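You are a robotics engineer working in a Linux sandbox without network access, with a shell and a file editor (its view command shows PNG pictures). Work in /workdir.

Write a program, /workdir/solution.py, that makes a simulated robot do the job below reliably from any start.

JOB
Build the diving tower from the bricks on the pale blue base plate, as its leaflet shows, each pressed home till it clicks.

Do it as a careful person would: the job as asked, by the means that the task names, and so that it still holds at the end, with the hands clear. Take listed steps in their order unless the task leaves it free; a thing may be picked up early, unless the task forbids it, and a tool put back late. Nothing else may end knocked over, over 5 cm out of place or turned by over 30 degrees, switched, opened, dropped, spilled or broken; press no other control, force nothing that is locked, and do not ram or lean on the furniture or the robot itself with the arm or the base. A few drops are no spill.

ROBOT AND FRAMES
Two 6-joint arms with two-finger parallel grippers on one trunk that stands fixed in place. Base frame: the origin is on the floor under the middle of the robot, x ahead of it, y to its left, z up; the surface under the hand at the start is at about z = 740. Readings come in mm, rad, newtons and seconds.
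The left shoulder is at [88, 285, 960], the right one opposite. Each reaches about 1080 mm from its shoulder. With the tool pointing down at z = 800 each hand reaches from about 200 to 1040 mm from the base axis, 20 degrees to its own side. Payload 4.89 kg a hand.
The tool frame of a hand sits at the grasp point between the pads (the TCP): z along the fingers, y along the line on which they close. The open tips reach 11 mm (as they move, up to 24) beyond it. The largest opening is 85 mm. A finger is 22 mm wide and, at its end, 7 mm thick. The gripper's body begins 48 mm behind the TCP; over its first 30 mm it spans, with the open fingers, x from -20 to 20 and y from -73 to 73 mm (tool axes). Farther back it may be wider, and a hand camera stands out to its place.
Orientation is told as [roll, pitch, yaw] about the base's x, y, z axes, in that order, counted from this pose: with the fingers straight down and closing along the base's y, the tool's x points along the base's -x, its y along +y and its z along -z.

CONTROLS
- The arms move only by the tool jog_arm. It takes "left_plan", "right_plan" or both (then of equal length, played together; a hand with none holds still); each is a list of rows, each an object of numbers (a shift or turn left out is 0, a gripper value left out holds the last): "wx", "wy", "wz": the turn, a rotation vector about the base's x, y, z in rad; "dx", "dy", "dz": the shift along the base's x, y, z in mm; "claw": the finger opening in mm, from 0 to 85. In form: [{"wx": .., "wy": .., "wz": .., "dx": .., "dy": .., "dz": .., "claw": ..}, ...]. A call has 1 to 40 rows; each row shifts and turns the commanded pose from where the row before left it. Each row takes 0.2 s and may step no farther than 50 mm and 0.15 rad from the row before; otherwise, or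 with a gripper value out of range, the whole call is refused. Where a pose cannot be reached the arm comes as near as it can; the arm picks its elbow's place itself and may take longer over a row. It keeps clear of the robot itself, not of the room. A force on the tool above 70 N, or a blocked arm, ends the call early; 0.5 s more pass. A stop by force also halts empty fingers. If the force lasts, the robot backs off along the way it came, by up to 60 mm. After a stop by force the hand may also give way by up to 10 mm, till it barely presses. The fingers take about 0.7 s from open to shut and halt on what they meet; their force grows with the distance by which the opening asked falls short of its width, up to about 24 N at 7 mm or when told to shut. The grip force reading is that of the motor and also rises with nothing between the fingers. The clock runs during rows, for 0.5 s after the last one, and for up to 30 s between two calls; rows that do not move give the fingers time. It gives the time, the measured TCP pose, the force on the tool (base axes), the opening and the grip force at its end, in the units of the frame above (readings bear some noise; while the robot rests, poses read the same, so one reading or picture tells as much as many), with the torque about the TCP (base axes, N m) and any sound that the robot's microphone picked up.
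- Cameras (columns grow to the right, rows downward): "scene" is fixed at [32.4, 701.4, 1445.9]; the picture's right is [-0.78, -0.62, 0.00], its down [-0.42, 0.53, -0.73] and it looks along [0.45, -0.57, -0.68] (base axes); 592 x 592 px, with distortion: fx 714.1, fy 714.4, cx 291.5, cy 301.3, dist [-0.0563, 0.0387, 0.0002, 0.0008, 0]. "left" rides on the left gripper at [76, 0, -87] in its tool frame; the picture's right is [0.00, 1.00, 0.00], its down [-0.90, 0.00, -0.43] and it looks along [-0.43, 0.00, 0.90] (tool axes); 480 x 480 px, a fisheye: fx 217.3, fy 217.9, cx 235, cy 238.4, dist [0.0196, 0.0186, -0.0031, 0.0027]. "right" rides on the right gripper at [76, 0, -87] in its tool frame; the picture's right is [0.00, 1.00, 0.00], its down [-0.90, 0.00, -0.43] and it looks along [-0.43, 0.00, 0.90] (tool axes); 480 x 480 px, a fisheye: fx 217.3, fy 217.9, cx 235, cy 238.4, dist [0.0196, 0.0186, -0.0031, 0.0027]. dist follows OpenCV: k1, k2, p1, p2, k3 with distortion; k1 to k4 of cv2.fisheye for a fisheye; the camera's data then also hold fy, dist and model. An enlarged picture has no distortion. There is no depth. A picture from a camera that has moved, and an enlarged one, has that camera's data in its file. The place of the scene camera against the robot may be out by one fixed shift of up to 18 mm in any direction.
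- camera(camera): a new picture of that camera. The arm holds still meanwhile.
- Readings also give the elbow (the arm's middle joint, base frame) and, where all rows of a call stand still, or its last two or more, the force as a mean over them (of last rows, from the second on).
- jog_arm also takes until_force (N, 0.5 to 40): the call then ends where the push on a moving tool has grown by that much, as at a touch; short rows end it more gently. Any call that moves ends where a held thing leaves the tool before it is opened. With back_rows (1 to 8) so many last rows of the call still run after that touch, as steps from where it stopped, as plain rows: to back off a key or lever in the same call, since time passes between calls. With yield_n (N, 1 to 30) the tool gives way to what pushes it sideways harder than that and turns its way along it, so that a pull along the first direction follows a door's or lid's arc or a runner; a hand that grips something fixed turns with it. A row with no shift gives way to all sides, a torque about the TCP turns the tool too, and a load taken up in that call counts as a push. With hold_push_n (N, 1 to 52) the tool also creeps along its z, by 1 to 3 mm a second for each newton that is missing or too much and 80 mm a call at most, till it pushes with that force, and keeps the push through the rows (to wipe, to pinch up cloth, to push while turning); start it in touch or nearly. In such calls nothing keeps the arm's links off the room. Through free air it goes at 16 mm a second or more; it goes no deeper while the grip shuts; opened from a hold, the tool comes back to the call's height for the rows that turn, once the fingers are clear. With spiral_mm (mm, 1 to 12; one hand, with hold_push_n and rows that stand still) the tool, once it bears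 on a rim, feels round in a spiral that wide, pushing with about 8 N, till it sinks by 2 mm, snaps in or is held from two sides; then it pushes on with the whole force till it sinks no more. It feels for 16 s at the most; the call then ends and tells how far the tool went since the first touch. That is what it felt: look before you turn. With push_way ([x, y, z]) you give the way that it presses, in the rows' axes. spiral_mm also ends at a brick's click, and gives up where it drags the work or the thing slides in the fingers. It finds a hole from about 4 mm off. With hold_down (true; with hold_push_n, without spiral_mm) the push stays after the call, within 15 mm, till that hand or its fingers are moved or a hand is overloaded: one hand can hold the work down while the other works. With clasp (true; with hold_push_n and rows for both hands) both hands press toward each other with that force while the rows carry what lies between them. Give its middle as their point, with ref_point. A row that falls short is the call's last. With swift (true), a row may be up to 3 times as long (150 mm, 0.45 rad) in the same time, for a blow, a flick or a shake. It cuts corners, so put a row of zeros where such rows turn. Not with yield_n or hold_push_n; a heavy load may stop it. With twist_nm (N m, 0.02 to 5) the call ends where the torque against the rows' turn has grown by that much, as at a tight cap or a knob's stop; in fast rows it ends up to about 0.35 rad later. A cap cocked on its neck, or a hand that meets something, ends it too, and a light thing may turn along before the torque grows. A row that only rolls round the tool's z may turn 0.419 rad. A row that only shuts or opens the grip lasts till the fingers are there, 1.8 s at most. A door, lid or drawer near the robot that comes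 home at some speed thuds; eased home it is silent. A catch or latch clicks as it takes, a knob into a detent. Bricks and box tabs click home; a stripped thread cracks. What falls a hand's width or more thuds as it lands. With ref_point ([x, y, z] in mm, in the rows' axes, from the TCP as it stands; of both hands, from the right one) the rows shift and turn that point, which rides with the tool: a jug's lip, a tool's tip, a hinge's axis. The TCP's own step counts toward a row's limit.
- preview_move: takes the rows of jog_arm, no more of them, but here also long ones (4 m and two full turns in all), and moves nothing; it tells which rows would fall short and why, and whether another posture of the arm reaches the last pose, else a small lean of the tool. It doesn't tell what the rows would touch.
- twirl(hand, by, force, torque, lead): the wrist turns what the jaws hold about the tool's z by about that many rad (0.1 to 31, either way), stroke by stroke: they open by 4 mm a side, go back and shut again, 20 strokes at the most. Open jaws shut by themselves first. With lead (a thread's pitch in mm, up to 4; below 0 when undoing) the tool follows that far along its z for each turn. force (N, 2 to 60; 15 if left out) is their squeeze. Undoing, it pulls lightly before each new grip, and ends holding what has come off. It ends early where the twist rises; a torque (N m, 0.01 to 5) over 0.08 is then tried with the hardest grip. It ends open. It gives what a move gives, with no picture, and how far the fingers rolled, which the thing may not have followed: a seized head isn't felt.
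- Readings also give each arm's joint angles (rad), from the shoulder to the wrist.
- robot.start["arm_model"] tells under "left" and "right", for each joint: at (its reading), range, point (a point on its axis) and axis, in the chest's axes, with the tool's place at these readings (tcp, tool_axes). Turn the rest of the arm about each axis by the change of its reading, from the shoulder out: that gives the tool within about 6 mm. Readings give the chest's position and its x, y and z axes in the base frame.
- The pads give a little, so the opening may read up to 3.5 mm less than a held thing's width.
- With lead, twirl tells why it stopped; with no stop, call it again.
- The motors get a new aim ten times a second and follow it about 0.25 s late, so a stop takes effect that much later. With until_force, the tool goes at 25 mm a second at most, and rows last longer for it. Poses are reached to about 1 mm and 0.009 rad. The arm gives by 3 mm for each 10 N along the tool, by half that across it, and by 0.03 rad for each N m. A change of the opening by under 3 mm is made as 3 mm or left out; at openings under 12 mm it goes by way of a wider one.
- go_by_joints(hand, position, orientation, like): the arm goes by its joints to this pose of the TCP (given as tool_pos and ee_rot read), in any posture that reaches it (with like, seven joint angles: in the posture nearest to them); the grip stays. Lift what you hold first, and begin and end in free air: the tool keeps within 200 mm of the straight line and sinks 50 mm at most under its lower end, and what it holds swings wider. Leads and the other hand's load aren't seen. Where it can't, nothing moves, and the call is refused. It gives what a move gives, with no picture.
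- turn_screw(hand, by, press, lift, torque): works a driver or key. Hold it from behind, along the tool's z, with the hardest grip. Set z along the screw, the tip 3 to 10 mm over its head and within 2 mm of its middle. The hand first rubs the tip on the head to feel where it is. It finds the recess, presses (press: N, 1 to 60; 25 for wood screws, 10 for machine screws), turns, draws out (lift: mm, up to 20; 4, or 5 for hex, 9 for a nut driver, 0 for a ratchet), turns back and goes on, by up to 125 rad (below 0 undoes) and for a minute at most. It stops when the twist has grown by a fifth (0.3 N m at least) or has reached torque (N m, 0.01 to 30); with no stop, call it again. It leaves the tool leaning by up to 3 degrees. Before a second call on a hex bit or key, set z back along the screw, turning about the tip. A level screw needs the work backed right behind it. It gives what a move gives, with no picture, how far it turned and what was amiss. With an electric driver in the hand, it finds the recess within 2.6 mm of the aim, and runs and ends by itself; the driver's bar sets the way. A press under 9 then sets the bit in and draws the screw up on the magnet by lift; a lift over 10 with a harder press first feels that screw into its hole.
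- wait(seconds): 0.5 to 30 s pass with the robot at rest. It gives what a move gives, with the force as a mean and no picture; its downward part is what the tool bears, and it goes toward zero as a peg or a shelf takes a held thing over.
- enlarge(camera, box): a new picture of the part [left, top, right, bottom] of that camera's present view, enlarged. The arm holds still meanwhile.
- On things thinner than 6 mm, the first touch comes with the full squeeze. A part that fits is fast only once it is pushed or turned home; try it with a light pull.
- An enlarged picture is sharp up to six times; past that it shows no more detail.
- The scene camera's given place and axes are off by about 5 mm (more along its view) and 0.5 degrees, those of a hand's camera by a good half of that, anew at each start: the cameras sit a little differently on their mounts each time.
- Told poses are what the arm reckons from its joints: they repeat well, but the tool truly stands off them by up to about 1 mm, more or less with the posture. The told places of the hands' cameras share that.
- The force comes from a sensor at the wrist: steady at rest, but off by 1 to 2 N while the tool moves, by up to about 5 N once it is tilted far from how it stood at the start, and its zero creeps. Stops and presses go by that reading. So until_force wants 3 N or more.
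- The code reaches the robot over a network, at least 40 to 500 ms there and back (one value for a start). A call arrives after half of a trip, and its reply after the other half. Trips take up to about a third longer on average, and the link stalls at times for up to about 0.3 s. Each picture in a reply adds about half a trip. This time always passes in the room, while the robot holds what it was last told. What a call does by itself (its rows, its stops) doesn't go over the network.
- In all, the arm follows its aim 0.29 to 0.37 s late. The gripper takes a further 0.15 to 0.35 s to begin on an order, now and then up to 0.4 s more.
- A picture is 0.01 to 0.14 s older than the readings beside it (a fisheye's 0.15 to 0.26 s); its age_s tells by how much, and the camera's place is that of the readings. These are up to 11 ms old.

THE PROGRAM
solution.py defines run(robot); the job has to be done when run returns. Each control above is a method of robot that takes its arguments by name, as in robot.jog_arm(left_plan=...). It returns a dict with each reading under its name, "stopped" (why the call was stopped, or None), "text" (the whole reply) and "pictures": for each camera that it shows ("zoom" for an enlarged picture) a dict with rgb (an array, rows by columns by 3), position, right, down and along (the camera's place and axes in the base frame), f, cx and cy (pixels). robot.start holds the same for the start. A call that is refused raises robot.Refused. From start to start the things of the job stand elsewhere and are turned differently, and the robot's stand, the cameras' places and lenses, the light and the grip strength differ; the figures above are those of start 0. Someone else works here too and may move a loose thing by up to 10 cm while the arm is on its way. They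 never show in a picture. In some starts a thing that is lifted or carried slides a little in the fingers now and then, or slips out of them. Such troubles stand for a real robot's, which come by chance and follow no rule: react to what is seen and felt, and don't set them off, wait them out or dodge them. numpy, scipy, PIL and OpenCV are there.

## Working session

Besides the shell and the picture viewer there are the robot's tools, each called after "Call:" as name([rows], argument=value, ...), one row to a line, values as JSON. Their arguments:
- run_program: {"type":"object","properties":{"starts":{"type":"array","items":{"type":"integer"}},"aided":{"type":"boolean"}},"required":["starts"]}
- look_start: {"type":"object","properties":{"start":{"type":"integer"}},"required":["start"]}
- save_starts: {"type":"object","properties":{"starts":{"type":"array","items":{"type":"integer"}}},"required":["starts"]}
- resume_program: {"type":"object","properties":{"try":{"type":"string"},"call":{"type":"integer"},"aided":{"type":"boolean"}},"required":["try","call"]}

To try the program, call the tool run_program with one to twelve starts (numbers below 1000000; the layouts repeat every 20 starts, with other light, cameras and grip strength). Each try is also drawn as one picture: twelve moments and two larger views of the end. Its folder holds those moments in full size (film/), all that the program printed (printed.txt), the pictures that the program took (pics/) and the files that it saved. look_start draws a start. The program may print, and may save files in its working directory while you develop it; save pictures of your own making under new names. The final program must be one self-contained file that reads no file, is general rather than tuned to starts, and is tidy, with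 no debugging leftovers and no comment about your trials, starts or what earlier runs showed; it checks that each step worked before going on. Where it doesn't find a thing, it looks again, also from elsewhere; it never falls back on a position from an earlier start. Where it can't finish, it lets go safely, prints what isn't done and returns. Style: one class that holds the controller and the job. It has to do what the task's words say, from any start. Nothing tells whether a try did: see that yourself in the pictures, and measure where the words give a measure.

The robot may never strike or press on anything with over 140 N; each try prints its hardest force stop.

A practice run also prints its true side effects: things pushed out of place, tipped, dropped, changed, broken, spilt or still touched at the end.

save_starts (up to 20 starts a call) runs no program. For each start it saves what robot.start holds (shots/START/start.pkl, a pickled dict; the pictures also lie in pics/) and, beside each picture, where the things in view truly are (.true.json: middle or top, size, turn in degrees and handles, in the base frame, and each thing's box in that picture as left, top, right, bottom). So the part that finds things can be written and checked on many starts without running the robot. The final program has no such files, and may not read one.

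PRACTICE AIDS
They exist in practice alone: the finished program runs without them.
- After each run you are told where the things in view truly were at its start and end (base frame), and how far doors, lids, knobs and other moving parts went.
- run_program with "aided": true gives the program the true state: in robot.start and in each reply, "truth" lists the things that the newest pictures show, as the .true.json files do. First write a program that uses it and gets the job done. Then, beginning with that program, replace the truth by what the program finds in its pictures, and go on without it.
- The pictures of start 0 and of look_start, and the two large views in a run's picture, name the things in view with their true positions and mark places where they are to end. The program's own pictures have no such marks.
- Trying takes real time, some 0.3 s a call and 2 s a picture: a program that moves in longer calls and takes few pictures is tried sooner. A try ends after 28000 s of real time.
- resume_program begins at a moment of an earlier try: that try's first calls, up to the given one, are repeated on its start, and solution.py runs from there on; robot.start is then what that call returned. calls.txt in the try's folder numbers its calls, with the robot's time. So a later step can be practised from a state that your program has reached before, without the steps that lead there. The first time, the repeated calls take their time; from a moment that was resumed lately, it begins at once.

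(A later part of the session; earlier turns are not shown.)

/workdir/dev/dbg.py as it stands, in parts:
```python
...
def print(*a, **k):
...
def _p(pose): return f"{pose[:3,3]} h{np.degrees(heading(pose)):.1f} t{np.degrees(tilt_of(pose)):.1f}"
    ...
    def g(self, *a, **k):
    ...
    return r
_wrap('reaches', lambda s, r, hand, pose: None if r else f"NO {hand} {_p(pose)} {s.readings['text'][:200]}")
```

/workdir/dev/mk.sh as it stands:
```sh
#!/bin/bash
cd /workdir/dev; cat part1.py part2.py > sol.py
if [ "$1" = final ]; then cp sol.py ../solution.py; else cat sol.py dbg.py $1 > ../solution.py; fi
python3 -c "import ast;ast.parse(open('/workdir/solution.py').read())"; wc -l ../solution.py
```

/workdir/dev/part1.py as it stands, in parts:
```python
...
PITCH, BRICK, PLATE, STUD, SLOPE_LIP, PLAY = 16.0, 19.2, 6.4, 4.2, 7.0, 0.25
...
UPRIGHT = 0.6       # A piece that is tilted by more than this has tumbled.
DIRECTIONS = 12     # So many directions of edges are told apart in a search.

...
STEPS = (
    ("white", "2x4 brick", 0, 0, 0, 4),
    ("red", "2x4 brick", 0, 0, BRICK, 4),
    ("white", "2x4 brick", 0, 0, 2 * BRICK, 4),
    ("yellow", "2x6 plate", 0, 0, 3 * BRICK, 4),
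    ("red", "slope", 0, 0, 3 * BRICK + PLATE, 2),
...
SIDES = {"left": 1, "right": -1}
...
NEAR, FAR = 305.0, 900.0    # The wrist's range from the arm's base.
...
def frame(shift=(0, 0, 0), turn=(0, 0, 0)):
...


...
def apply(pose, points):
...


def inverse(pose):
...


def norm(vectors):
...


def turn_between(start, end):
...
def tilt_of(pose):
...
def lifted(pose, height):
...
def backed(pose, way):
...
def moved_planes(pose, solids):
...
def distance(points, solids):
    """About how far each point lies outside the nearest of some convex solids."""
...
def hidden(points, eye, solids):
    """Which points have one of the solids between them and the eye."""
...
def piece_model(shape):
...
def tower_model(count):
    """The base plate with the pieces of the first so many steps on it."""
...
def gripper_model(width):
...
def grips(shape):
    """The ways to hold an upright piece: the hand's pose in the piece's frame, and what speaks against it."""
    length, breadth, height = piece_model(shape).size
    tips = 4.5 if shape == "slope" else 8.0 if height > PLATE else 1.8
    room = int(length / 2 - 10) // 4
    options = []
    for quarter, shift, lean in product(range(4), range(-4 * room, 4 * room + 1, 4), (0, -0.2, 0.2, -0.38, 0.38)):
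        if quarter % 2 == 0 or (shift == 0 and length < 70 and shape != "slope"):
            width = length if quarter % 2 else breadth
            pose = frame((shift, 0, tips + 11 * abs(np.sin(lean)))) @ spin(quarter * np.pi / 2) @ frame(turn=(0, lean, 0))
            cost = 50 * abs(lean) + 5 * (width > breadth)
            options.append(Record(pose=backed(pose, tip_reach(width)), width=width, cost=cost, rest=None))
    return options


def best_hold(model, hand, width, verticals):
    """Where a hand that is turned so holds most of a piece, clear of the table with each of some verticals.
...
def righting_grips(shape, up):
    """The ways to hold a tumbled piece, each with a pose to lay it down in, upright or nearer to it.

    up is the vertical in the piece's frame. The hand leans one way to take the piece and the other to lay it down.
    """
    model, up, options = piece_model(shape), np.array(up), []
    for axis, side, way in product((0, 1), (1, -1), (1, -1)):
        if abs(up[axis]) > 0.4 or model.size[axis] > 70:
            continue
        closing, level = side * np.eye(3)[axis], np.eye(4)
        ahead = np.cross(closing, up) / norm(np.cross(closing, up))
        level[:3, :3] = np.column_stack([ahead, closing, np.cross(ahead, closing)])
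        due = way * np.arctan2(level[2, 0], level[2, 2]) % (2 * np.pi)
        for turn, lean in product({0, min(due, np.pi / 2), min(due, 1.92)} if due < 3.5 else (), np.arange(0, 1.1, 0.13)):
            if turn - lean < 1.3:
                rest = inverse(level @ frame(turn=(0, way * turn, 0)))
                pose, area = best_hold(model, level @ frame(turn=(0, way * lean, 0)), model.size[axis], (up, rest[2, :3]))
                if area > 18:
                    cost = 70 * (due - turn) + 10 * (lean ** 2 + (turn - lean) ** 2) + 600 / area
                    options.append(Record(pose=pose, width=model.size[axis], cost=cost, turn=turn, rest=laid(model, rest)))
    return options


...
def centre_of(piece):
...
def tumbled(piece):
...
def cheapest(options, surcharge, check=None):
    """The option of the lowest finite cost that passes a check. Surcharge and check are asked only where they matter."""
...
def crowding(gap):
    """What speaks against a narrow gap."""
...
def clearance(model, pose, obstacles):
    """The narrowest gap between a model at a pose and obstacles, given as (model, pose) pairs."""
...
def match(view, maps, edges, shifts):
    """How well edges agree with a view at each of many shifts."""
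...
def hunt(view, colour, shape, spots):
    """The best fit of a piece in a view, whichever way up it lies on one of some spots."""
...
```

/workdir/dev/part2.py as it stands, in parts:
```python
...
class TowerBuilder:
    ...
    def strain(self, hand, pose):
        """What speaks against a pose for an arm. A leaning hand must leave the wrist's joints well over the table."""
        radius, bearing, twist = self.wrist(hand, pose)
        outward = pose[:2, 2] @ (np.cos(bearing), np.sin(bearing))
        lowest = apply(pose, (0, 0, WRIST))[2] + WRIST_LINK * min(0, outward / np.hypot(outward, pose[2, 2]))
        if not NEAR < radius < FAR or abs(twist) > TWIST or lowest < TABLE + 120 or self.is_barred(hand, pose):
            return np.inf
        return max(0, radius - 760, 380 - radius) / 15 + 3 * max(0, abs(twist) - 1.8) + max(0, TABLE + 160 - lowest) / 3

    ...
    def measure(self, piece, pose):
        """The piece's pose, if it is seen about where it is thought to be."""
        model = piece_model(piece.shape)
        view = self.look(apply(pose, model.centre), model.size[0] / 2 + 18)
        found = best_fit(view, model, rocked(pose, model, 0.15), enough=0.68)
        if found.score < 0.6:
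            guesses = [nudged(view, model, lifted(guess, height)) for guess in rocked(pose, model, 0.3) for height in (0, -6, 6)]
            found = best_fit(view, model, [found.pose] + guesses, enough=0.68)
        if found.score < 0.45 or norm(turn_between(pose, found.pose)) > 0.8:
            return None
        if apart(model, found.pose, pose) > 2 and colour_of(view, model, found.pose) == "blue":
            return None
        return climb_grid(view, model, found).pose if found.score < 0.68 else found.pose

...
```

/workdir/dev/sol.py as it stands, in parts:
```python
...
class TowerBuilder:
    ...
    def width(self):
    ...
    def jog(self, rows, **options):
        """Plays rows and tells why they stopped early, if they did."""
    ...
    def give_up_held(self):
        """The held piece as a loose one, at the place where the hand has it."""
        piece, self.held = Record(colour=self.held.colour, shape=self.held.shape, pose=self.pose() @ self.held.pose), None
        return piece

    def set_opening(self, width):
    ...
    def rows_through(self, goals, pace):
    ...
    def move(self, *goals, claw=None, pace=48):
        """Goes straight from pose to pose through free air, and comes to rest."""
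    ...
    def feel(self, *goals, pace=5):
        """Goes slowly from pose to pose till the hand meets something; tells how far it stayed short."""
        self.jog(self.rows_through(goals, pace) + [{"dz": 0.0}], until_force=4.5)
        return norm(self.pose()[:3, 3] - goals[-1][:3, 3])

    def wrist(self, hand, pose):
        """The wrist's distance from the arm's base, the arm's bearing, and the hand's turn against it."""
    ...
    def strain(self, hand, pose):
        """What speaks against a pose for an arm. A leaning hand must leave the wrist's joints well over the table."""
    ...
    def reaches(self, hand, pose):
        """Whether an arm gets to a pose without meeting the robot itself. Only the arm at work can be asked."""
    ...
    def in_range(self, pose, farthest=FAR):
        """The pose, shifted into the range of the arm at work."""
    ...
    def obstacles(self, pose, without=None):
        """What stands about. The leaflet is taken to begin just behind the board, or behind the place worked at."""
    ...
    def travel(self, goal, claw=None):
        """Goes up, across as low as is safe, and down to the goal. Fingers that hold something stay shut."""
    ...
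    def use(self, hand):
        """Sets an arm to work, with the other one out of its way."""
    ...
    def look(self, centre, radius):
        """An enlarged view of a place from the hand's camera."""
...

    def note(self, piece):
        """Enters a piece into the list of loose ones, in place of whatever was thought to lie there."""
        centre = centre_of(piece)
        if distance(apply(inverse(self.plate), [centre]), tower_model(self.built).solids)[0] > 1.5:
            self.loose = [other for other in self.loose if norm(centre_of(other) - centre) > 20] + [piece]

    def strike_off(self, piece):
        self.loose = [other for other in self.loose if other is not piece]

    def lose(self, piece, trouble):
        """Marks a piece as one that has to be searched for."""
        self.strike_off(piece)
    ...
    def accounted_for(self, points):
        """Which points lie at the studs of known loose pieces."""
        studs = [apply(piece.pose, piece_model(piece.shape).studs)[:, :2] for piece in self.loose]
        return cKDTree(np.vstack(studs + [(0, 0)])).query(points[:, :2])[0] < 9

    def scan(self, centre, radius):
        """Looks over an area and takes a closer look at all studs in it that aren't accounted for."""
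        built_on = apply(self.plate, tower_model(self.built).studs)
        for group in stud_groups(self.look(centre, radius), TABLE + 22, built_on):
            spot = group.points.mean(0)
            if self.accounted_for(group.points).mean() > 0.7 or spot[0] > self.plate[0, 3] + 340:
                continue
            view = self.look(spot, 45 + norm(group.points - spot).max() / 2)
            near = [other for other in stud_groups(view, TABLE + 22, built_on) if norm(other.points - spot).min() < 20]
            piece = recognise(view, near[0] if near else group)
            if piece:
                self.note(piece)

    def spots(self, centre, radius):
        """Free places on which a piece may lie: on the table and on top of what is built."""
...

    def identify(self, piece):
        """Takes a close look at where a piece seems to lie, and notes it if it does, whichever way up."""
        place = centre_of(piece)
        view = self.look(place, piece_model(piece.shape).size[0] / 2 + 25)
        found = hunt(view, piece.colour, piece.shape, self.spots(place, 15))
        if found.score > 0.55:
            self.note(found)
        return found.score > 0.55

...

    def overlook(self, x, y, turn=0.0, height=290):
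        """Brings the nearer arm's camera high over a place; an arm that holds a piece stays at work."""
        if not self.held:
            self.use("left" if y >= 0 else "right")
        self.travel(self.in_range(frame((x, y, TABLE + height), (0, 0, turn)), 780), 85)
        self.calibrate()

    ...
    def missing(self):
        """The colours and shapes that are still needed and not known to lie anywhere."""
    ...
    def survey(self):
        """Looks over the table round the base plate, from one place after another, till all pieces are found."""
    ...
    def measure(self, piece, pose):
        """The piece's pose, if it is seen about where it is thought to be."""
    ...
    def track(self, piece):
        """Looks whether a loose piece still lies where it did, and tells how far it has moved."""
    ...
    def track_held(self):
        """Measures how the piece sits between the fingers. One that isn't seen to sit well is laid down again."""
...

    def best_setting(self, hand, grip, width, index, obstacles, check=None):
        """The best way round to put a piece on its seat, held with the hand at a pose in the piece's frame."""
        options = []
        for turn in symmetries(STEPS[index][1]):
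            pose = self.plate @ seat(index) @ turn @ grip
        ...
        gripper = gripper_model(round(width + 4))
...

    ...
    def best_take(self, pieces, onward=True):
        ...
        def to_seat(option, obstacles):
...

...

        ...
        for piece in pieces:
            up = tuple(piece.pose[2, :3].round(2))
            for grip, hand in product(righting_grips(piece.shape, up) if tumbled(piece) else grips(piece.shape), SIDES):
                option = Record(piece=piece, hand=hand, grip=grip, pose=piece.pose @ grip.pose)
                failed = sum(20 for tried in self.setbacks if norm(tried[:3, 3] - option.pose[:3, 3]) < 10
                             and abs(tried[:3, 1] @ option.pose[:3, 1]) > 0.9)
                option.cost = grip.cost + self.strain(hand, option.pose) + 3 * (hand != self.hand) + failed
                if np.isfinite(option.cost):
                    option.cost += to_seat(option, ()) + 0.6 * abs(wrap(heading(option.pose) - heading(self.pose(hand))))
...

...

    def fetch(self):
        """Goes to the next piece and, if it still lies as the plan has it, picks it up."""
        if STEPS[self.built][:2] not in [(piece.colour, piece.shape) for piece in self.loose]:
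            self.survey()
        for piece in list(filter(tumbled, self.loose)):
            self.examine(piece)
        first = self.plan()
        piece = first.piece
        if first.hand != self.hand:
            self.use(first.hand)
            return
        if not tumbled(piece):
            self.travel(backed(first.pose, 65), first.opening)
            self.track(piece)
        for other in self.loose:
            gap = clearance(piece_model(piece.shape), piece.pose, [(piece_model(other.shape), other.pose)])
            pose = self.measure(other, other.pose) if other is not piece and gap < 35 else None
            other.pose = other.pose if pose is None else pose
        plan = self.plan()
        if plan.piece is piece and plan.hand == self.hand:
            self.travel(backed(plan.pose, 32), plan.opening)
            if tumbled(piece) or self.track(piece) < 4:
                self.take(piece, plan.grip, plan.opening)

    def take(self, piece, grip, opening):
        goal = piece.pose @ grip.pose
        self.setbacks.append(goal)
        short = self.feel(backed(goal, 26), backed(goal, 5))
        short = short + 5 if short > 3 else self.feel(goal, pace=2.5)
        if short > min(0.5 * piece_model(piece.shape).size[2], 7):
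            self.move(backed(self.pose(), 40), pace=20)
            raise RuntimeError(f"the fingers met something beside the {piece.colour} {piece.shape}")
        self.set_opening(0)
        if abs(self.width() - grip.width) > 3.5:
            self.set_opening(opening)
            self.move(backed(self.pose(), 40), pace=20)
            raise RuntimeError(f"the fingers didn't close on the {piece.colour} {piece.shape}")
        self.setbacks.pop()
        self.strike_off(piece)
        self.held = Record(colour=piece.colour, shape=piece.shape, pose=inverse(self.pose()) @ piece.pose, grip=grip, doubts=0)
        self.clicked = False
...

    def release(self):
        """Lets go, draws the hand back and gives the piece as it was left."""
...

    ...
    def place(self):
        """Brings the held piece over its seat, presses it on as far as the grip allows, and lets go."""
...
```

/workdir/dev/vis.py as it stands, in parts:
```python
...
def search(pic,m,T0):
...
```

View /workdir/dev/m.png

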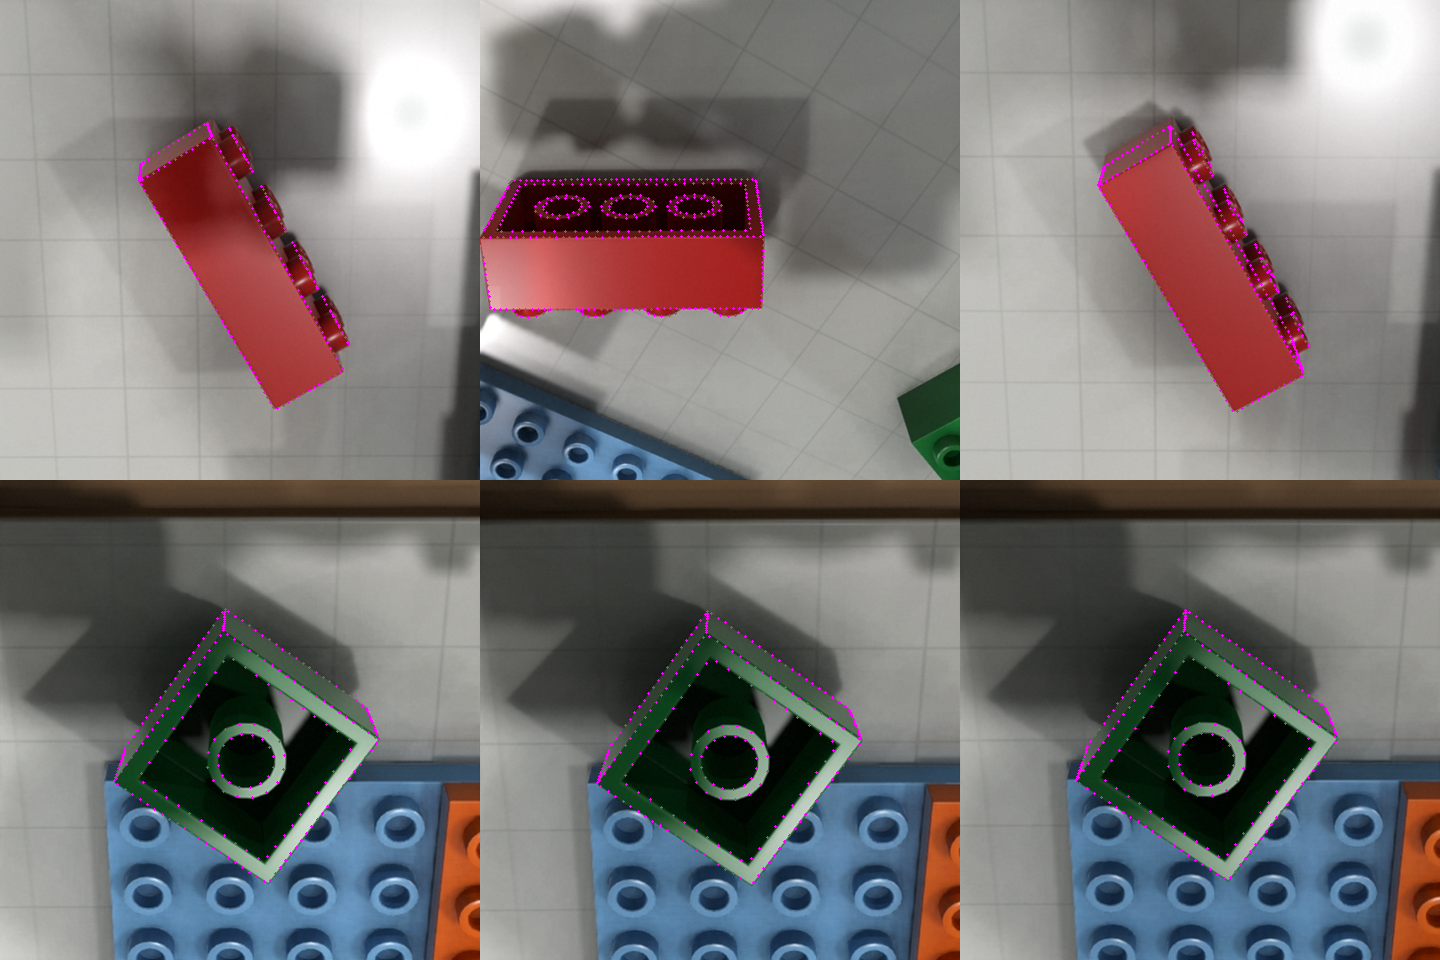

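```bash
cd /workdir/dev
python3 - <<'EOF'
import glob,re,numpy as np
S={'track':[], 'held':[], 'seat':[], 'nb':[]}
for d in sorted(glob.glob('/workdir/runs/01[2345]_*')):
    try: L=open(d+'/log.txt').read().split('\n')
    except: continue
    for i,l in enumerate(L):
        m=re.match(r' measure #(\d+) \S+ (\w+) (slope|\S+ \w+) (\S+) (\S)',l)
        if m:
            k='held' if 'track_held' in L[i+1] else 'seat' if 'track_tower' in L[i+1] else 'nb' if 'measure' in L[i-1] else 'track'
            t=re.search(r' t(\S+)',l[20:])
            if m[5]!='N' and float(t[1])<35: S[k].append((float(m[4]),d[-11:],int(m[1]),m[2],m[3]))
for k,v in S.items(): print(k,len(v),sorted(v)[:9])
EOF
python3 - <<'EOF'
def rep(a,b):
    global p
    assert p.count(a)==1,(a,p.count(a))
    p=p.replace(a,b)
def between(a,b,new):
    global p
    p=p[:p.index(a)]+new+p[p.index(b):]
p=open('part1.py').read()
rep('''DIRECTIONS = 12 ''','''SURE = 0.6          # A fit with this score leaves no doubt.
DIRECTIONS = 12 ''')
open('part1.py','w').write(p)
p=open('part2.py').read()
rep('''        piece, self.held = Record(colour=self.held.colour, shape=self.held.shape, pose=self.pose() @ self.held.pose), None
        return piece
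''','''        held, self.held = self.held, None
        return Record(colour=held.colour, shape=held.shape, pose=self.pose() @ held.pose, score=SURE)
''')
between('    def note(self','    def strike_off','''    def note(self, piece):
        """Enters a piece into the list of loose ones, unless something else has been seen better at its place."""
        centre = centre_of(piece)
        rivals = [other for other in self.loose if norm(centre_of(other) - centre) < 20]
        built_in = distance(apply(inverse(self.plate), [centre]), tower_model(self.built).solids)[0] < 1.5
        if not built_in and all(piece.score > other.score - 0.05 for other in rivals):
            for other in rivals:
                self.strike_off(other)
            self.loose.append(piece)

''')
rep('''        """Which points lie at the studs of known loose pieces."""
        studs = [apply(piece.pose, piece_model(piece.shape).studs)[:, :2] for piece in self.loose]
''','''        """Which points lie at the studs of loose pieces that are known for sure."""
        studs = [apply(piece.pose, piece_model(piece.shape).studs)[:, :2] for piece in self.loose if piece.score >= SURE]
''')
rep('''            if self.accounted_for(group.points).mean() > 0.7 or spot[0] > self.plate[0, 3] + 340:
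                continue
''','''            if self.accounted_for(group.points).mean() > 0.7 or abs(spot - centre).max() > radius + 40:
                continue
''')
rep('''            if piece:
                self.note(piece)
''','''            if piece and piece.score < SURE:
                piece = max(piece, self.identify(view, piece), key=lambda found: found.score)
            if piece:
                self.note(piece)
''')
between('    def identify(self','    def overlook(','''    def identify(self, view, piece):
        """What truly lies where a piece seems to, whichever way up. Missing shapes get the benefit of the doubt."""
        kinds = sorted({step[:2] for step in STEPS if step[0] == piece.colour})
        fits = [hunt(view, *kind, self.spots(centre_of(piece), 25)) for kind in kinds]
        return max(fits, key=lambda found: found.score + 0.1 * ((found.colour, found.shape) in self.missing()))

    def scan_closely(self, centre, radius):
        """Searches an area for the outlines of the missing pieces, whichever way up they lie."""
        view = self.look(centre, radius)
        for colour, shape in self.missing():
            piece = hunt(view, colour, shape, self.spots(centre, radius))
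            if piece.score > 0.35:
                piece = self.identify(self.look(centre_of(piece), piece_model(shape).size[0] / 2 + 30), piece)
            if piece.score >= SURE:
                self.note(piece)

    def examine(self, piece):
        """Measures a loose piece from above, with a good view of its studs or its underside."""
        model, centre, options = piece_model(piece.shape), centre_of(piece), []
        for turn in np.arange(12) * np.pi / 6:
            pose = self.in_range(frame(centre, (0, 0, turn)) @ frame((-20, 0, 75)), FAR - 10)
            camera = pose @ self.mount[self.hand]
            ray = (centre - camera[:3, 3]) / norm(centre - camera[:3, 3])
            covered = hidden(apply(piece.pose, model.skin), camera[:3, 3], moved_planes(pose, gripper_model(85).sight)).mean()
            poor_view = 100 * covered - 40 * abs(ray @ piece.pose[:3, 2]) - 40 * ray @ camera[:3, 2]
            options.append(Record(pose=pose, cost=self.strain(self.hand, pose) + self.misgivings(pose) + poor_view))
        best = cheapest(options, lambda option: crowding(self.gap(option.pose, 85, self.obstacles(option.pose))),
                        lambda option: self.reaches(self.hand, option.pose))
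        if best:
            self.travel(best.pose, 85)
            self.strike_off(piece)
            found = hunt(self.look(centre, model.size[0] / 2 + 25), piece.colour, piece.shape, self.spots(centre, 20))
            if found.score < SURE:
                self.setbacks.append(best.pose)
                self.lose(piece, "isn't where it was last seen")
            piece.pose = found.pose
            self.loose.append(piece)

''')
rep('''    def best_setting(self''','''    def misgivings(self, pose):
        """What speaks against a pose of the hand because much the same has failed before."""
        return sum(20 for tried in self.setbacks
                   if norm(tried[:3, 3] - pose[:3, 3]) < 10 and abs(tried[:3, 1] @ pose[:3, 1]) > 0.9)

    def best_setting(self''')
rep('''            up = tuple(piece.pose[2, :3].round(2))
            for grip, hand in product(righting_grips(piece.shape, up) if tumbled(piece) else grips(piece.shape), SIDES):
''','''            ways = righting_grips(piece.shape, tuple(piece.pose[2, :3].round(2))) if tumbled(piece) else grips(piece.shape)
            for grip, hand in product(ways, SIDES):
''')
rep('''                failed = sum(20 for tried in self.setbacks if norm(tried[:3, 3] - option.pose[:3, 3]) < 10
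                             and abs(tried[:3, 1] @ option.pose[:3, 1]) > 0.9)
                option.cost = grip.cost + self.strain(hand, option.pose) + 3 * (hand != self.hand) + failed
''','''                option.cost = grip.cost + self.strain(hand, option.pose) + 3 * (hand != self.hand) + self.misgivings(option.pose)
''')
between('    def fetch(self','    def release(self','''    def fetch(self):
        """Goes to the next piece and, if it still lies as the plan has it, picks it up."""
        if STEPS[self.built][:2] not in [(piece.colour, piece.shape) for piece in self.loose]:
            self.survey()
        plan = self.plan()
        piece = plan.piece
        if plan.hand != self.hand:
            self.use(plan.hand)
            return
        self.setbacks.append(plan.pose)
        if plan.grip.rest is None:
            self.travel(backed(plan.pose, 65), plan.opening)
            self.track(piece)
        else:
            self.examine(piece)
        self.setbacks.pop()
        for other in self.loose:
            gap = clearance(piece_model(piece.shape), piece.pose, [(piece_model(other.shape), other.pose)])
            pose = self.measure(other, other.pose) if other is not piece and gap < 35 else None
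            other.pose = other.pose if pose is None else pose
        plan = self.plan()
        if plan.piece is piece and plan.hand == self.hand:
            self.setbacks.append(plan.pose)
            self.travel(backed(plan.pose, 32), plan.opening)
            if plan.grip.rest is not None or self.track(piece) < 4:
                self.take(piece, plan.grip, plan.opening)
            self.setbacks.pop()

    def take(self, piece, grip, opening):
        """Lowers the fingers beside a piece and lifts it. Where there is no room beside a flat one, they take its studs."""
        goal, model = piece.pose @ grip.pose, piece_model(piece.shape)
        short = self.feel(backed(goal, 26), backed(goal, 5))
        short = short + 5 if short > 3 else self.feel(goal, pace=2.5)
        if short > 7:
            self.move(backed(self.pose(), 40), pace=20)
            raise RuntimeError(f"the fingers met something beside the {piece.colour} {piece.shape}")
        if short > 1.5 and model.size[2] == PLATE and not tumbled(piece):
            self.move(lifted(self.pose(), 2.5))
        self.set_opening(0)
        by_studs = 3.5 < grip.width - self.width() < 9
        if abs(self.width() - grip.width) > 3.5 and not by_studs:
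            self.set_opening(opening)
            self.move(backed(self.pose(), 40), pace=20)
            raise RuntimeError(f"the fingers didn't close on the {piece.colour} {piece.shape}")
        self.strike_off(piece)
        self.held = Record(colour=piece.colour, shape=piece.shape, pose=inverse(self.pose()) @ piece.pose, grip=grip,
                           doubts=2 * by_studs)
        self.clicked = False
        self.move(lifted(self.pose(), 35), pace=15)
        if grip.rest is None and not by_studs:
            self.track_held()

''')
rep('''        """Goes slowly from pose to pose till the hand meets something; tells how far it stayed short."""
        self.jog(self.rows_through(goals, pace) + [{"dz": 0.0}], until_force=4.5)
        return norm(self.pose()[:3, 3] - goals[-1][:3, 3])
''','''        """Goes slowly from pose to pose till the hand meets something; tells how far it stayed short."""
        touched = self.jog(self.rows_through(goals, pace) + [{"dz": 0.0}], until_force=4.5)
        short = norm(self.pose()[:3, 3] - goals[-1][:3, 3])
        return short if touched or short > 3 else 0.0
''')
open('part2.py','w').write(p)
p=open('part1.py').read()
rep('''    return options


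def best_hold(''','''    steep = [grip for grip in righting_grips(shape, (0, 0, 1)) if tilt_of(grip.pose) > 0.45]
    return options + steep


def best_hold(''')
open('part1.py','w').write(p)
EOF
cat part1.py part2.py > sol.py; python3 -c "
import sol as S, numpy as np
for s in list(S.SHAPES)[1:]:
    G=[g for g in S.grips(s) if g.rest is not None]; print(s,len(S.grips(s)),len(G),sorted({(round(float(S.tilt_of(g.pose)),2),round(g.cost),float(g.width),tuple(g.pose[:3,3].round().tolist())) for g in G})[:3])"
```

```text
track 418 [(0.53, '014_start33', 250, 'green', '2x2 brick'), (0.55, '014_start33', 173, 'green', '2x2 brick'), (0.55, '014_start33', 198, 'green', '2x2 brick'), (0.55, '014_start33', 213, 'green', '2x2 brick'), (0.55, '014_start33', 263, 'green', '2x2 brick'), (0.55, '014_start33', 290, 'green', '2x2 brick'), (0.56, '014_start33', 158, 'green', '2x2 brick'), (0.56, '014_start33', 174, 'green', '2x2 brick'), (0.56, '014_start33', 186, 'green', '2x2 brick')]
held 525 [(0.46, '014_start36', 361, 'green', '2x2 brick'), (0.47, '014_start33', 163, 'green', '2x2 brick'), (0.47, '014_start33', 189, 'green', '2x2 brick'), (0.47, '014_start33', 230, 'green', '2x2 brick'), (0.47, '014_start33', 241, 'green', '2x2 brick'), (0.47, '014_start33', 254, 'green', '2x2 brick'), (0.47, '014_start33', 256, 'green', '2x2 brick'), (0.47, '014_start33', 321, 'green', '2x2 brick'), (0.47, '014_start33', 332, 'green', '2x2 brick')]
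seat 151 [(0.54, '014_start33', 184, 'green', '2x2 brick'), (0.54, '014_start33', 297, 'green', '2x2 brick'), (0.55, '014_start33', 169, 'green', '2x2 brick'), (0.55, '014_start33', 171, 'green', '2x2 brick'), (0.55, '014_start33', 195, 'green', '2x2 brick'), (0.55, '014_start33', 219, 'green', '2x2 brick'), (0.55, '014_start33', 234, 'green', '2x2 brick'), (0.55, '014_start33', 275, 'green', '2x2 brick'), (0.55, '014_start33', 286, 'green', '2x2 brick')]
nb 31 [(0.63, '014_start33', 58, 'yellow', '2x6 plate'), (0.75, '015_start52', 73, 'yellow', '2x6 plate'), (0.76, '015_start35', 147, 'yellow', '2x6 plate'), (0.8, '015_start35', 65, 'yellow', '2x6 plate'), (0.81, '015_start35', 163, 'green', 'slope'), (0.83, '015_start52', 157, 'yellow', '2x6 plate'), (0.84, '015_start53', 98, 'red', '2x4 brick'), (0.85, '015_start52', 134, 'green', '2x2 brick'), (0.87, '014_start33', 70, 'red', 'slope')]
2x6 plate 198 8 [(0.52, 30, 31.5, (-35.0, 0.0, 27.0)), (0.52, 30, 31.5, (-15.0, 0.0, 27.0)), (0.52, 30, 31.5, (15.0, 0.0, 27.0))]
2x3 plate 96 16 [(0.52, 30, 31.5, (-15.0, 0.0, 27.0)), (0.52, 30, 31.5, (15.0, 0.0, 27.0)), (0.52, 30, 47.5, (0.0, -4.0, 25.0))]
2x4 brick 154 34 [(0.52, 8, 31.5, (-16.0, 0.0, 27.0)), (0.52, 8, 31.5, (-4.0, 0.0, 27.0)), (0.52, 8, 31.5, (4.0, 0.0, 27.0))]
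2x2 brick 76 36 [(0.52, 8, 31.5, (-10.0, 0.0, 28.0)), (0.52, 8, 31.5, (0.0, -10.0, 28.0)), (0.52, 8, 31.5, (0.0, 10.0, 28.0))]
slope 64 34 [(0.52, 8, 31.5, (-10.0, 0.0, 28.0)), (0.52, 8, 31.5, (5.0, 0.0, 28.0)), (0.52, 22, 31.5, (0.0, -16.0, 27.0))]
```

```bash
cd /workdir/dev
python3 - <<'EOF'
import glob,re,numpy as np
S={'track':[], 'held':[], 'seat':[]}
for d in sorted(glob.glob('/workdir/runs/01[235]_*')):
    try: L=open(d+'/log.txt').read().split('\n')
    except: continue
    for i,l in enumerate(L):
        m=re.match(r' measure #(\d+) \S+ (\w+) (slope|\S+ \w+) (\S+) (\S)',l)
        if m and m[5]!='N':
            k='held' if 'track_held' in L[i+1] else 'seat' if 'track_tower' in L[i+1] else 'track'
            S[k].append((float(m[4]),d[-11:],int(m[1]),m[2][0],m[3][:3]))
for k,v in S.items(): print(k,len(v),sorted(v)[:6])
EOF
python3 - <<'EOF'
def rep(a,b):
    global p
    assert p.count(a)==1,(a,p.count(a))
    p=p.replace(a,b)
p=open('part1.py').read()
rep('''    steep = [grip for grip in righting_grips(shape, (0, 0, 1)) if tilt_of(grip.pose) > 0.45]
    return options + steep
''','''    return options + [grip for grip in righting_grips(shape, (0, 0, 1)) if tilt_of(grip.pose) > 0.45]
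''')
rep("cost = 70 * (due - turn) + 10","cost = 20 + 70 * (due - turn) + 10")
rep('''    """The ways to hold an upright piece: the hand's pose in the piece's frame, and what speaks against it."""
''','''    """The ways to hold an upright piece: the hand's pose in the piece's frame, and what speaks against it.

    Those with a pose of rest lean so far that they serve only to lay the piece down elsewhere.
    """
''')
open('part1.py','w').write(p)
p=open('part2.py').read()
rep("if not NEAR < radius < FAR or","if not NEAR - 1 < radius < FAR or")
rep("if found.score < 0.45 or norm(turn_between(pose, found.pose)) > 0.8:","if found.score < (0.5 if piece is self.held else SURE) or norm(turn_between(pose, found.pose)) > 0.8:")
rep("        if found.score < 0.6:\n            guesses","        if found.score < 0.65:\n            guesses")
open('part2.py','w').write(p)
p=open('x_drop.py').read()
rep("> 14:","> 14 and self.reaches(self.hand, pose):")
open('x_drop.py','w').write(p)
p=open('dbg.py').read()
rep("""f"NO {hand} {_p(pose)} {s.readings['text'][:200]}")""","""f"NO {hand} {_p(pose)}")""")
open('dbg.py','w').write(p)
EOF
./mk.sh x_drop.py
```

```text
track 293 [(0.69, '015_start38', 86, 'y', '2x6'), (0.71, '015_start37', 128, 'y', '2x6'), (0.71, '015_start37', 140, 'y', '2x6'), (0.72, '015_start35', 113, 'y', '2x6'), (0.72, '015_start37', 130, 'y', '2x6'), (0.72, '015_start37', 138, 'y', '2x6')]
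held 243 [(0.55, '015_start35', 158, 'r', '2x4'), (0.55, '015_start37', 119, 'r', '2x4'), (0.57, '015_start35', 152, 'r', '2x4'), (0.57, '015_start35', 156, 'r', '2x4'), (0.58, '015_start35', 154, 'r', '2x4'), (0.59, '015_start37', 99, 'y', '2x6')]
seat 53 [(0.7, '015_start38', 102, 'y', '2x6'), (0.71, '015_start37', 103, 'y', '2x6'), (0.72, '015_start35', 119, 'y', '2x6'), (0.72, '015_start39', 260, 'y', '2x6'), (0.74, '015_start35', 160, 'r', '2x4'), (0.74, '015_start35', 170, 'y', '2x6')]
1528 ../solution.py
```

Call:
run_program(starts=[37,38,39,53,54,56], aided=true)

```text
start 37: the program ran to its end; ended at 1608 s after 713 calls; force stops 0; side effects: diving tower on the floor; picture: runs/016_start37/film.png
truly, at the start (base frame, mm): light blue base plate middle [673.0, 4.0, 751.0], turned -14.0 degrees; white two-by-four brick middle [521.0, -276.0, 756.0], turned 9.0 degrees; red two-by-four brick middle [595.0, 122.0, 758.0], turned -3.0 degrees; white two-by-four brick middle [866.0, 75.0, 755.0], turned 168.0 degrees; yellow two-by-six building plate middle [541.0, 321.0, 745.0], turned -128.0 degrees; red two-by-two sloped brick middle [805.0, -22.0, 758.0], turned 48.0 degrees; red two-by-four brick middle [633.0, -304.0, 758.0], turned 5.0 degrees; yellow two-by-six building plate middle [515.0, 0.0, 745.0], turned -87.0 degrees; orange two-by-three building plate middle [804.0, -236.0, 751.0], turned 170.0 degrees; green two-by-two brick middle [819.0, 330.0, 752.0], turned 42.0 degrees; green two-by-two sloped brick middle [564.0, -114.0, 758.0], turned -83.0 degrees; brick work board middle [690.0, -30.0, 743.0], turned -90.0 degrees
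truly, at the end (base frame, mm): light blue base plate middle [670.0, 3.0, 751.0], turned -14.0 degrees; white two-by-four brick middle [631.0, 46.0, 764.0], turned -14.0 degrees; red two-by-four brick middle [616.0, -16.0, 764.0], turned -14.0 degrees; white two-by-four brick middle [631.0, 46.0, 802.0], turned 166.0 degrees; yellow two-by-six building plate middle [476.0, 595.0, 5.0], turned -147.0 degrees; red two-by-two sloped brick middle [616.0, 50.0, 828.0], turned 166.0 degrees; red two-by-four brick middle [631.0, 46.0, 783.0], turned -14.0 degrees; yellow two-by-six building plate middle [647.0, 42.0, 815.0], turned 166.0 degrees; orange two-by-three building plate middle [804.0, -236.0, 751.0], turned 169.0 degrees; green two-by-two brick middle [819.0, 330.0, 752.0], turned 42.0 degrees; green two-by-two sloped brick middle [564.0, -114.0, 758.0], turned -83.0 degrees
DROP 2 white 2x4 brick tilt 1.1
DROP 3 yellow 2x6 plate tilt 0.4
Trying anew: no yellow 2x6 plate is to be seen.
Trying anew: no yellow 2x6 plate is to be seen.
Not done; still to be set on: yellow 2x6 plate, orange 2x3 plate, green 2x2 brick, green s

start 38: the program ran to its end; ended at 984 s after 823 calls; force stops 0; side effects: none; picture: runs/016_start38/film.png
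truly, at the start (base frame, mm): light blue base plate middle [398.0, 138.0, 751.0], turned -80.0 degrees; white two-by-four brick middle [243.0, 151.0, 758.0], turned -72.0 degrees; red two-by-four brick middle [248.0, 276.0, 758.0], turned 76.0 degrees; white two-by-four brick middle [534.0, 244.0, 758.0], turned -86.0 degrees; yellow two-by-six building plate middle [383.0, 318.0, 751.0], turned 40.0 degrees; red two-by-two sloped brick middle [499.0, 33.0, 758.0], turned -153.0 degrees; red two-by-four brick middle [395.0, -36.0, 758.0], turned 151.0 degrees; yellow two-by-six building plate middle [227.0, -22.0, 750.0], turned 52.0 degrees; orange two-by-three building plate middle [529.0, -79.0, 751.0], turned 43.0 degrees; green two-by-two brick middle [282.0, 493.0, 752.0], turned -137.0 degrees; green two-by-two sloped brick middle [274.0, 81.0, 758.0], turned -45.0 degrees; diving tower leaflet middle [723.0, 171.0, 873.0], turned -104.0 degrees; brick work board middle [390.0, 120.0, 743.0], turned -90.0 degrees; tower staircase middle [525.0, -400.0, 775.0], turned -90.0 degrees
truly, at the end (base frame, mm): light blue base plate middle [396.0, 137.0, 751.0], turned -80.0 degrees; white two-by-four brick middle [419.0, 190.0, 803.0], turned -80.0 degrees; red two-by-four brick middle [187.0, 264.0, 752.0], turned 71.0 degrees; white two-by-four brick middle [420.0, 190.0, 764.0], turned -80.0 degrees; yellow two-by-six building plate middle [487.0, 19.0, 751.0], turned 0.0 degrees; red two-by-two sloped brick middle [416.0, 205.0, 828.0], turned 100.0 degrees; red two-by-four brick middle [420.0, 190.0, 783.0], turned 100.0 degrees; yellow two-by-six building plate middle [422.0, 174.0, 815.0], turned 100.0 degrees; orange two-by-three building plate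 middle [529.0, -79.0, 751.0], turned 43.0 degrees; green two-by-two brick middle [488.0, 179.0, 758.0], turned 180.0 degrees; green two-by-two sloped brick middle [308.0, 19.0, 758.0], turned 30.0 degrees
Trying anew: the white 2x4 brick slipped out of the fingers.
DROP 1 red 2x4 brick tilt 0.7
DROP 3 yellow 2x6 plate tilt 0.5
Trying anew: the red slope isn't where it was last seen.
DROP 5 red 2x4 brick tilt 0.6
Not done; still to be set on: red 2x4 brick, yellow 2x6 plate, orange 2x3 plate, green 2x2

start 39: the program ran to its end; ended at 654 s after 522 calls; force stops 0; side effects: none; picture: runs/016_start39/film.png
truly, at the start (base frame, mm): light blue base plate middle [401.0, -30.0, 751.0], turned -89.0 degrees; white two-by-four brick middle [214.0, -124.0, 755.0], turned -60.0 degrees; red two-by-four brick middle [220.0, 51.0, 756.0], turned 24.0 degrees; white two-by-four brick middle [534.0, 84.0, 758.0], turned 38.0 degrees; yellow two-by-six building plate middle [378.0, 334.0, 745.0], turned 148.0 degrees; red two-by-two sloped brick middle [571.0, -22.0, 752.0], turned -107.0 degrees; red two-by-four brick middle [292.0, -76.0, 758.0], turned -53.0 degrees; yellow two-by-six building plate middle [278.0, -230.0, 751.0], turned 45.0 degrees; orange two-by-three building plate middle [491.0, -303.0, 751.0], turned -89.0 degrees; green two-by-two brick middle [233.0, 271.0, 756.0], turned -168.0 degrees; green two-by-two sloped brick middle [435.0, -186.0, 758.0], turned 160.0 degrees; diving tower leaflet middle [703.0, -65.0, 873.0], turned -90.0 degrees; brick work board middle [390.0, -30.0, 743.0], turned -90.0 degrees
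truly, at the end (base frame, mm): light blue base plate middle [398.0, -30.0, 751.0], turned -89.0 degrees; white two-by-four brick middle [367.0, -78.0, 802.0], turned -89.0 degrees; red two-by-four brick middle [367.0, -78.0, 783.0], turned 91.0 degrees; white two-by-four brick middle [367.0, -78.0, 764.0], turned 91.0 degrees; yellow two-by-six building plate middle [430.0, -61.0, 777.0], turned 91.0 degrees; red two-by-two sloped brick middle [367.0, -94.0, 828.0], turned -89.0 degrees; red two-by-four brick middle [431.0, -77.0, 764.0], turned -89.0 degrees; yellow two-by-six building plate middle [367.0, -62.0, 815.0], turned 91.0 degrees; orange two-by-three building plate middle [429.0, 27.0, 758.0], turned 91.0 degrees; green two-by-two brick middle [365.0, 34.0, 764.0], turned -89.0 degrees; green two-by-two sloped brick middle [365.0, 34.0, 783.0], turned -89.0 degrees
DROP 1 red 2x4 brick tilt 1.0
Trying anew: the yellow 2x6 plate isn't where it was last seen.
DROP 3 yellow 2x6 plate tilt 0.5
DROP 8 green 2x2 brick tilt 0.4
The diving tower is built.

start 53: the program ran to its end; ended at 1334 s after 715 calls; force stops 0; side effects: none; picture: runs/016_start53/film.png
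truly, at the start (base frame, mm): light blue base plate middle [462.0, -23.0, 751.0], turned 158.0 degrees; white two-by-four brick middle [359.0, -305.0, 758.0], turned 155.0 degrees; red two-by-four brick middle [470.0, 219.0, 758.0], turned -150.0 degrees; white two-by-four brick middle [604.0, 124.0, 756.0], turned -60.0 degrees; yellow two-by-six building plate middle [279.0, 105.0, 750.0], turned -162.0 degrees; red two-by-two sloped brick middle [606.0, 207.0, 755.0], turned -153.0 degrees; red two-by-four brick middle [352.0, -186.0, 758.0], turned 161.0 degrees; yellow two-by-six building plate middle [315.0, -29.0, 751.0], turned 119.0 degrees; orange two-by-three building plate middle [609.0, -37.0, 749.0], turned -178.0 degrees; green two-by-two brick middle [311.0, 192.0, 758.0], turned -158.0 degrees; green two-by-two sloped brick middle [266.0, -187.0, 752.0], turned -158.0 degrees; diving tower leaflet middle [770.0, 73.0, 873.0], turned -91.0 degrees; brick work board middle [440.0, -30.0, 743.0], turned -90.0 degrees; tower staircase middle [575.0, -550.0, 775.0], turned -90.0 degrees
truly, at the end (base frame, mm): light blue base plate middle [458.0, -26.0, 751.0], turned 159.0 degrees; white two-by-four brick middle [425.0, 22.0, 764.0], turned 159.0 degrees; red two-by-four brick middle [401.0, -38.0, 764.0], turned 159.0 degrees; white two-by-four brick middle [424.0, 21.0, 803.0], turned 159.0 degrees; yellow two-by-six building plate middle [439.0, 15.0, 815.0], turned 159.0 degrees; red two-by-two sloped brick middle [410.0, 27.0, 828.0], turned 158.0 degrees; red two-by-four brick middle [424.0, 21.0, 783.0], turned 159.0 degrees; yellow two-by-six building plate middle [416.0, -44.0, 777.0], turned 159.0 degrees; orange two-by-three building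 plate middle [498.0, -76.0, 758.0], turned 159.0 degrees; green two-by-two brick middle [529.0, -19.0, 764.0], turned -21.0 degrees; green two-by-two sloped brick middle [529.0, -19.0, 783.0], turned 158.0 degrees
DROP 1 red 2x4 brick tilt 1.1
DROP 2 white 2x4 brick tilt 0.4
DROP 4 red slope tilt 0.5
DROP 8 green 2x2 brick tilt 0.3
DROP 9 green slope tilt 0.8
The diving tower is built.

start 54: the program ran to its end; ended at 2477 s after 1330 calls; force stops 0; side effects: none; picture: runs/016_start54/film.png
truly, at the start (base frame, mm): light blue base plate middle [401.0, -80.0, 751.0], turned -89.0 degrees; white two-by-four brick middle [230.0, -293.0, 756.0], turned -180.0 degrees; red two-by-four brick middle [328.0, 218.0, 758.0], turned -51.0 degrees; white two-by-four brick middle [512.0, -15.0, 758.0], turned 118.0 degrees; yellow two-by-six building plate middle [446.0, 278.0, 745.0], turned 94.0 degrees; red two-by-two sloped brick middle [565.0, 180.0, 752.0], turned 173.0 degrees; red two-by-four brick middle [266.0, -144.0, 758.0], turned -156.0 degrees; yellow two-by-six building plate middle [282.0, -34.0, 751.0], turned 88.0 degrees; orange two-by-three building plate middle [488.0, -390.0, 750.0], turned -108.0 degrees; green two-by-two brick middle [514.0, 264.0, 752.0], turned 0.0 degrees; green two-by-two sloped brick middle [337.0, -324.0, 758.0], turned 94.0 degrees; diving tower leaflet middle [712.0, -58.0, 873.0], turned -86.0 degrees; brick work board middle [390.0, -80.0, 743.0], turned -90.0 degrees; tower staircase middle [525.0, -600.0, 775.0], turned -90.0 degrees; slide tower middle [525.0, -680.0, 781.0], turned -90.0 degrees; water chute middle [688.0, -667.0, 788.0], turned -90.0 degrees
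truly, at the end (base frame, mm): light blue base plate middle [398.0, -80.0, 751.0], turned -89.0 degrees; white two-by-four brick middle [430.0, -31.0, 764.0], turned -89.0 degrees; red two-by-four brick middle [366.0, -32.0, 764.0], turned -89.0 degrees; white two-by-four brick middle [430.0, -32.0, 803.0], turned 91.0 degrees; yellow two-by-six building plate middle [366.0, -48.0, 777.0], turned 91.0 degrees; red two-by-two sloped brick middle [354.0, -78.0, 798.0], turned 162.0 degrees; red two-by-four brick middle [430.0, -32.0, 784.0], turned -89.0 degrees; yellow two-by-six building plate middle [385.0, -89.0, 788.0], turned 162.0 degrees; orange two-by-three building plate middle [367.0, -136.0, 758.0], turned -89.0 degrees; green two-by-two brick middle [431.0, -143.0, 764.0], turned -89.0 degrees; green two-by-two sloped brick middle [431.0, -143.0, 783.0], turned 91.0 degrees
DROP 0 white 2x4 brick tilt 0.4
DROP 3 yellow 2x6 plate tilt 0.8
DROP 5 red 2x4 brick tilt 0.5
Trying anew: the yellow 2x6 plate slipped out of the fingers.
Trying anew: the fingers didn't close on the yellow 2x6 plate.
Trying anew: the yellow 2x6 plate isn't where it was last seen.
DROP 6 yellow 2x6 plate tilt 1.0
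DROP 9 green slope tilt 0.5
Trying anew: the base plate wasn't where it was last seen.
Trying anew: the base plate wasn't where it was last seen.
Trying anew: the base plate isn't to be seen.
Trying anew: the base plate isn't to be seen.
Trying anew: the base plate wasn't where it was last seen.
Trying anew: the green slope slipped out of the fingers.
The diving tower is built.

start 56: the program ran to its end; ended at 1023 s after 828 calls; force stops 0; side effects: none; picture: runs/016_start56/film.png
truly, at the start (base frame, mm): light blue base plate middle [401.0, -30.0, 751.0], turned -89.0 degrees; white two-by-four brick middle [246.0, -94.0, 758.0], turned -20.0 degrees; red two-by-four brick middle [220.0, 4.0, 755.0], turned -102.0 degrees; white two-by-four brick middle [532.0, 82.0, 758.0], turned 31.0 degrees; yellow two-by-six building plate middle [442.0, 284.0, 750.0], turned -98.0 degrees; red two-by-two sloped brick middle [536.0, -43.0, 758.0], turned -27.0 degrees; red two-by-four brick middle [280.0, -238.0, 758.0], turned -11.0 degrees; yellow two-by-six building plate middle [344.0, -304.0, 751.0], turned -21.0 degrees; orange two-by-three building plate middle [456.0, -159.0, 751.0], turned -20.0 degrees; green two-by-two brick middle [289.0, 309.0, 752.0], turned -112.0 degrees; green two-by-two sloped brick middle [300.0, 7.0, 758.0], turned -13.0 degrees; diving tower leaflet middle [726.0, -124.0, 873.0], turned -90.0 degrees; brick work board middle [390.0, -30.0, 743.0], turned -90.0 degrees; tower staircase middle [525.0, -550.0, 775.0], turned -90.0 degrees
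truly, at the end (base frame, mm): light blue base plate middle [399.0, -27.0, 751.0], turned -89.0 degrees; white two-by-four brick middle [368.0, -76.0, 802.0], turned -89.0 degrees; red two-by-four brick middle [432.0, -74.0, 764.0], turned -89.0 degrees; white two-by-four brick middle [368.0, -76.0, 764.0], turned -89.0 degrees; yellow two-by-six building plate middle [368.0, -60.0, 815.0], turned -89.0 degrees; red two-by-two sloped brick middle [368.0, -92.0, 828.0], turned -89.0 degrees; red two-by-four brick middle [368.0, -76.0, 783.0], turned -89.0 degrees; yellow two-by-six building plate middle [457.0, -71.0, 773.0], turned -58.0 degrees; orange two-by-three building plate middle [488.0, 93.0, 751.0], turned -90.0 degrees; green two-by-two brick middle [289.0, 309.0, 752.0], turned -112.0 degrees; green two-by-two sloped brick middle [300.0, 7.0, 758.0], turned -13.0 degrees
DROP 5 red 2x4 brick tilt 1.1
DROP 6 yellow 2x6 plate tilt 0.8
Not done; still to be set on: yellow 2x6 plate, orange 2x3 plate, green 2x2 brick, green s
```

```bash
cd /workdir/runs/016_start37; grep -n "plan\|DROP\|Trying\|is home\|put_aside" log.txt | cut -c1-120 | sed -n '8,40p'; grep TRUTH log.txt | cut -c1-600
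```

```text
108: plan #57 (0.0s): white 2x4 brick left grip [ 0.   0.  31.3] h0.0 t0.0 open 45.5 cost 11.4
112: plan #58 (0.0s): white 2x4 brick left grip [ 0.   0.  31.3] h0.0 t0.0 open 45.5 cost 11.3
125:DROP 2 white 2x4 brick tilt 1.1
126:Trying anew: the white 2x4 brick test drop.
132: plan #62 (0.0s): white 2x4 brick left grip [ 0.   0.  31.3] h0.0 t0.0 open 45.5 cost 2.3
135: plan #63 (0.0s): white 2x4 brick left grip [ 0.   0.  31.3] h0.0 t0.0 open 45.5 cost 2.0
190:The white 2x4 brick is home.
191: plan #79 (0.7s): yellow 2x6 plate left grip [-16.    0.   25.1] h0.0 t0.0 open 45.5 cost 11.9
194: plan #80 (0.6s): yellow 2x6 plate left grip [-16.    0.   25.1] h0.0 t0.0 open 45.5 cost 11.2
207:DROP 3 yellow 2x6 plate tilt 0.4
208:Trying anew: the yellow 2x6 plate test drop.
279: plan #170 (0.6s): yellow 2x6 plate right grip [16.   0.  25.1] h180.0 t0.0 open 45.5 cost 12.4
282: plan #171 (0.6s): yellow 2x6 plate right grip [16.   0.  25.1] h180.0 t0.0 open 45.5 cost 11.2
297: put_aside #172 (0.8s): done
393: plan #268 (0.2s): yellow 2x6 plate right grip [16.   0.  25.1] h180.0 t0.0 open 45.5 cost 11.4
396: plan #269 (0.2s): yellow 2x6 plate right grip [16.   0.  25.1] h180.0 t0.0 open 45.5 cost 11.2
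439:The yellow 2x6 plate is home.
440: plan #283 (0.0s): red slope right grip [ 0.   0.  27.8] h0.0 t0.0 open 45.5 cost 11.6
443: plan #284 (0.0s): red slope right grip [ 0.   0.  27.8] h0.0 t0.0 open 45.5 cost 9.6
471:The red slope is home.
472: plan #292 (0.3s): red 2x4 brick right grip [ 0.   0.  25.9] h90.0 t0.0 open 77.5 cost 6.2
475: plan #293 (0.1s): red 2x4 brick right grip [ 0.   0.  25.9] h90.0 t0.0 open 77.5 cost 5.0
514:The red 2x4 brick is home.
569:Trying anew: no yellow 2x6 plate is to be seen.
627:Trying anew: no yellow 2x6 plate is to be seen.
  TRUTH [('white four bri', [633.0, 46.0, 764.0], -15.0, 0), ('red four brick', [595.0, 122.0, 758.0], -3.0, 0), ('white four bri', [756.0, 180.0, 758.0], 153.0, 0), ('red two sloped', [805.0, -22.0, 758.0], 48.0, 0), ('red four brick', [633.0, 46.0, 783.0], -15.0, 0)] lost at [745.2  79.6 847. ]
  TRUTH [('red four brick', [595.0, 122.0, 758.0], -3.0, 0)] lost at [566.1 277.2 829.4]
  TRUTH [('yellow six bui', [673.0, -118.0, 751.0], -180.0, 0), ('green two slop', [564.0, -114.0, 758.0], -83.0, 0)] lost at [ 672.4 -116.   749.9]
```

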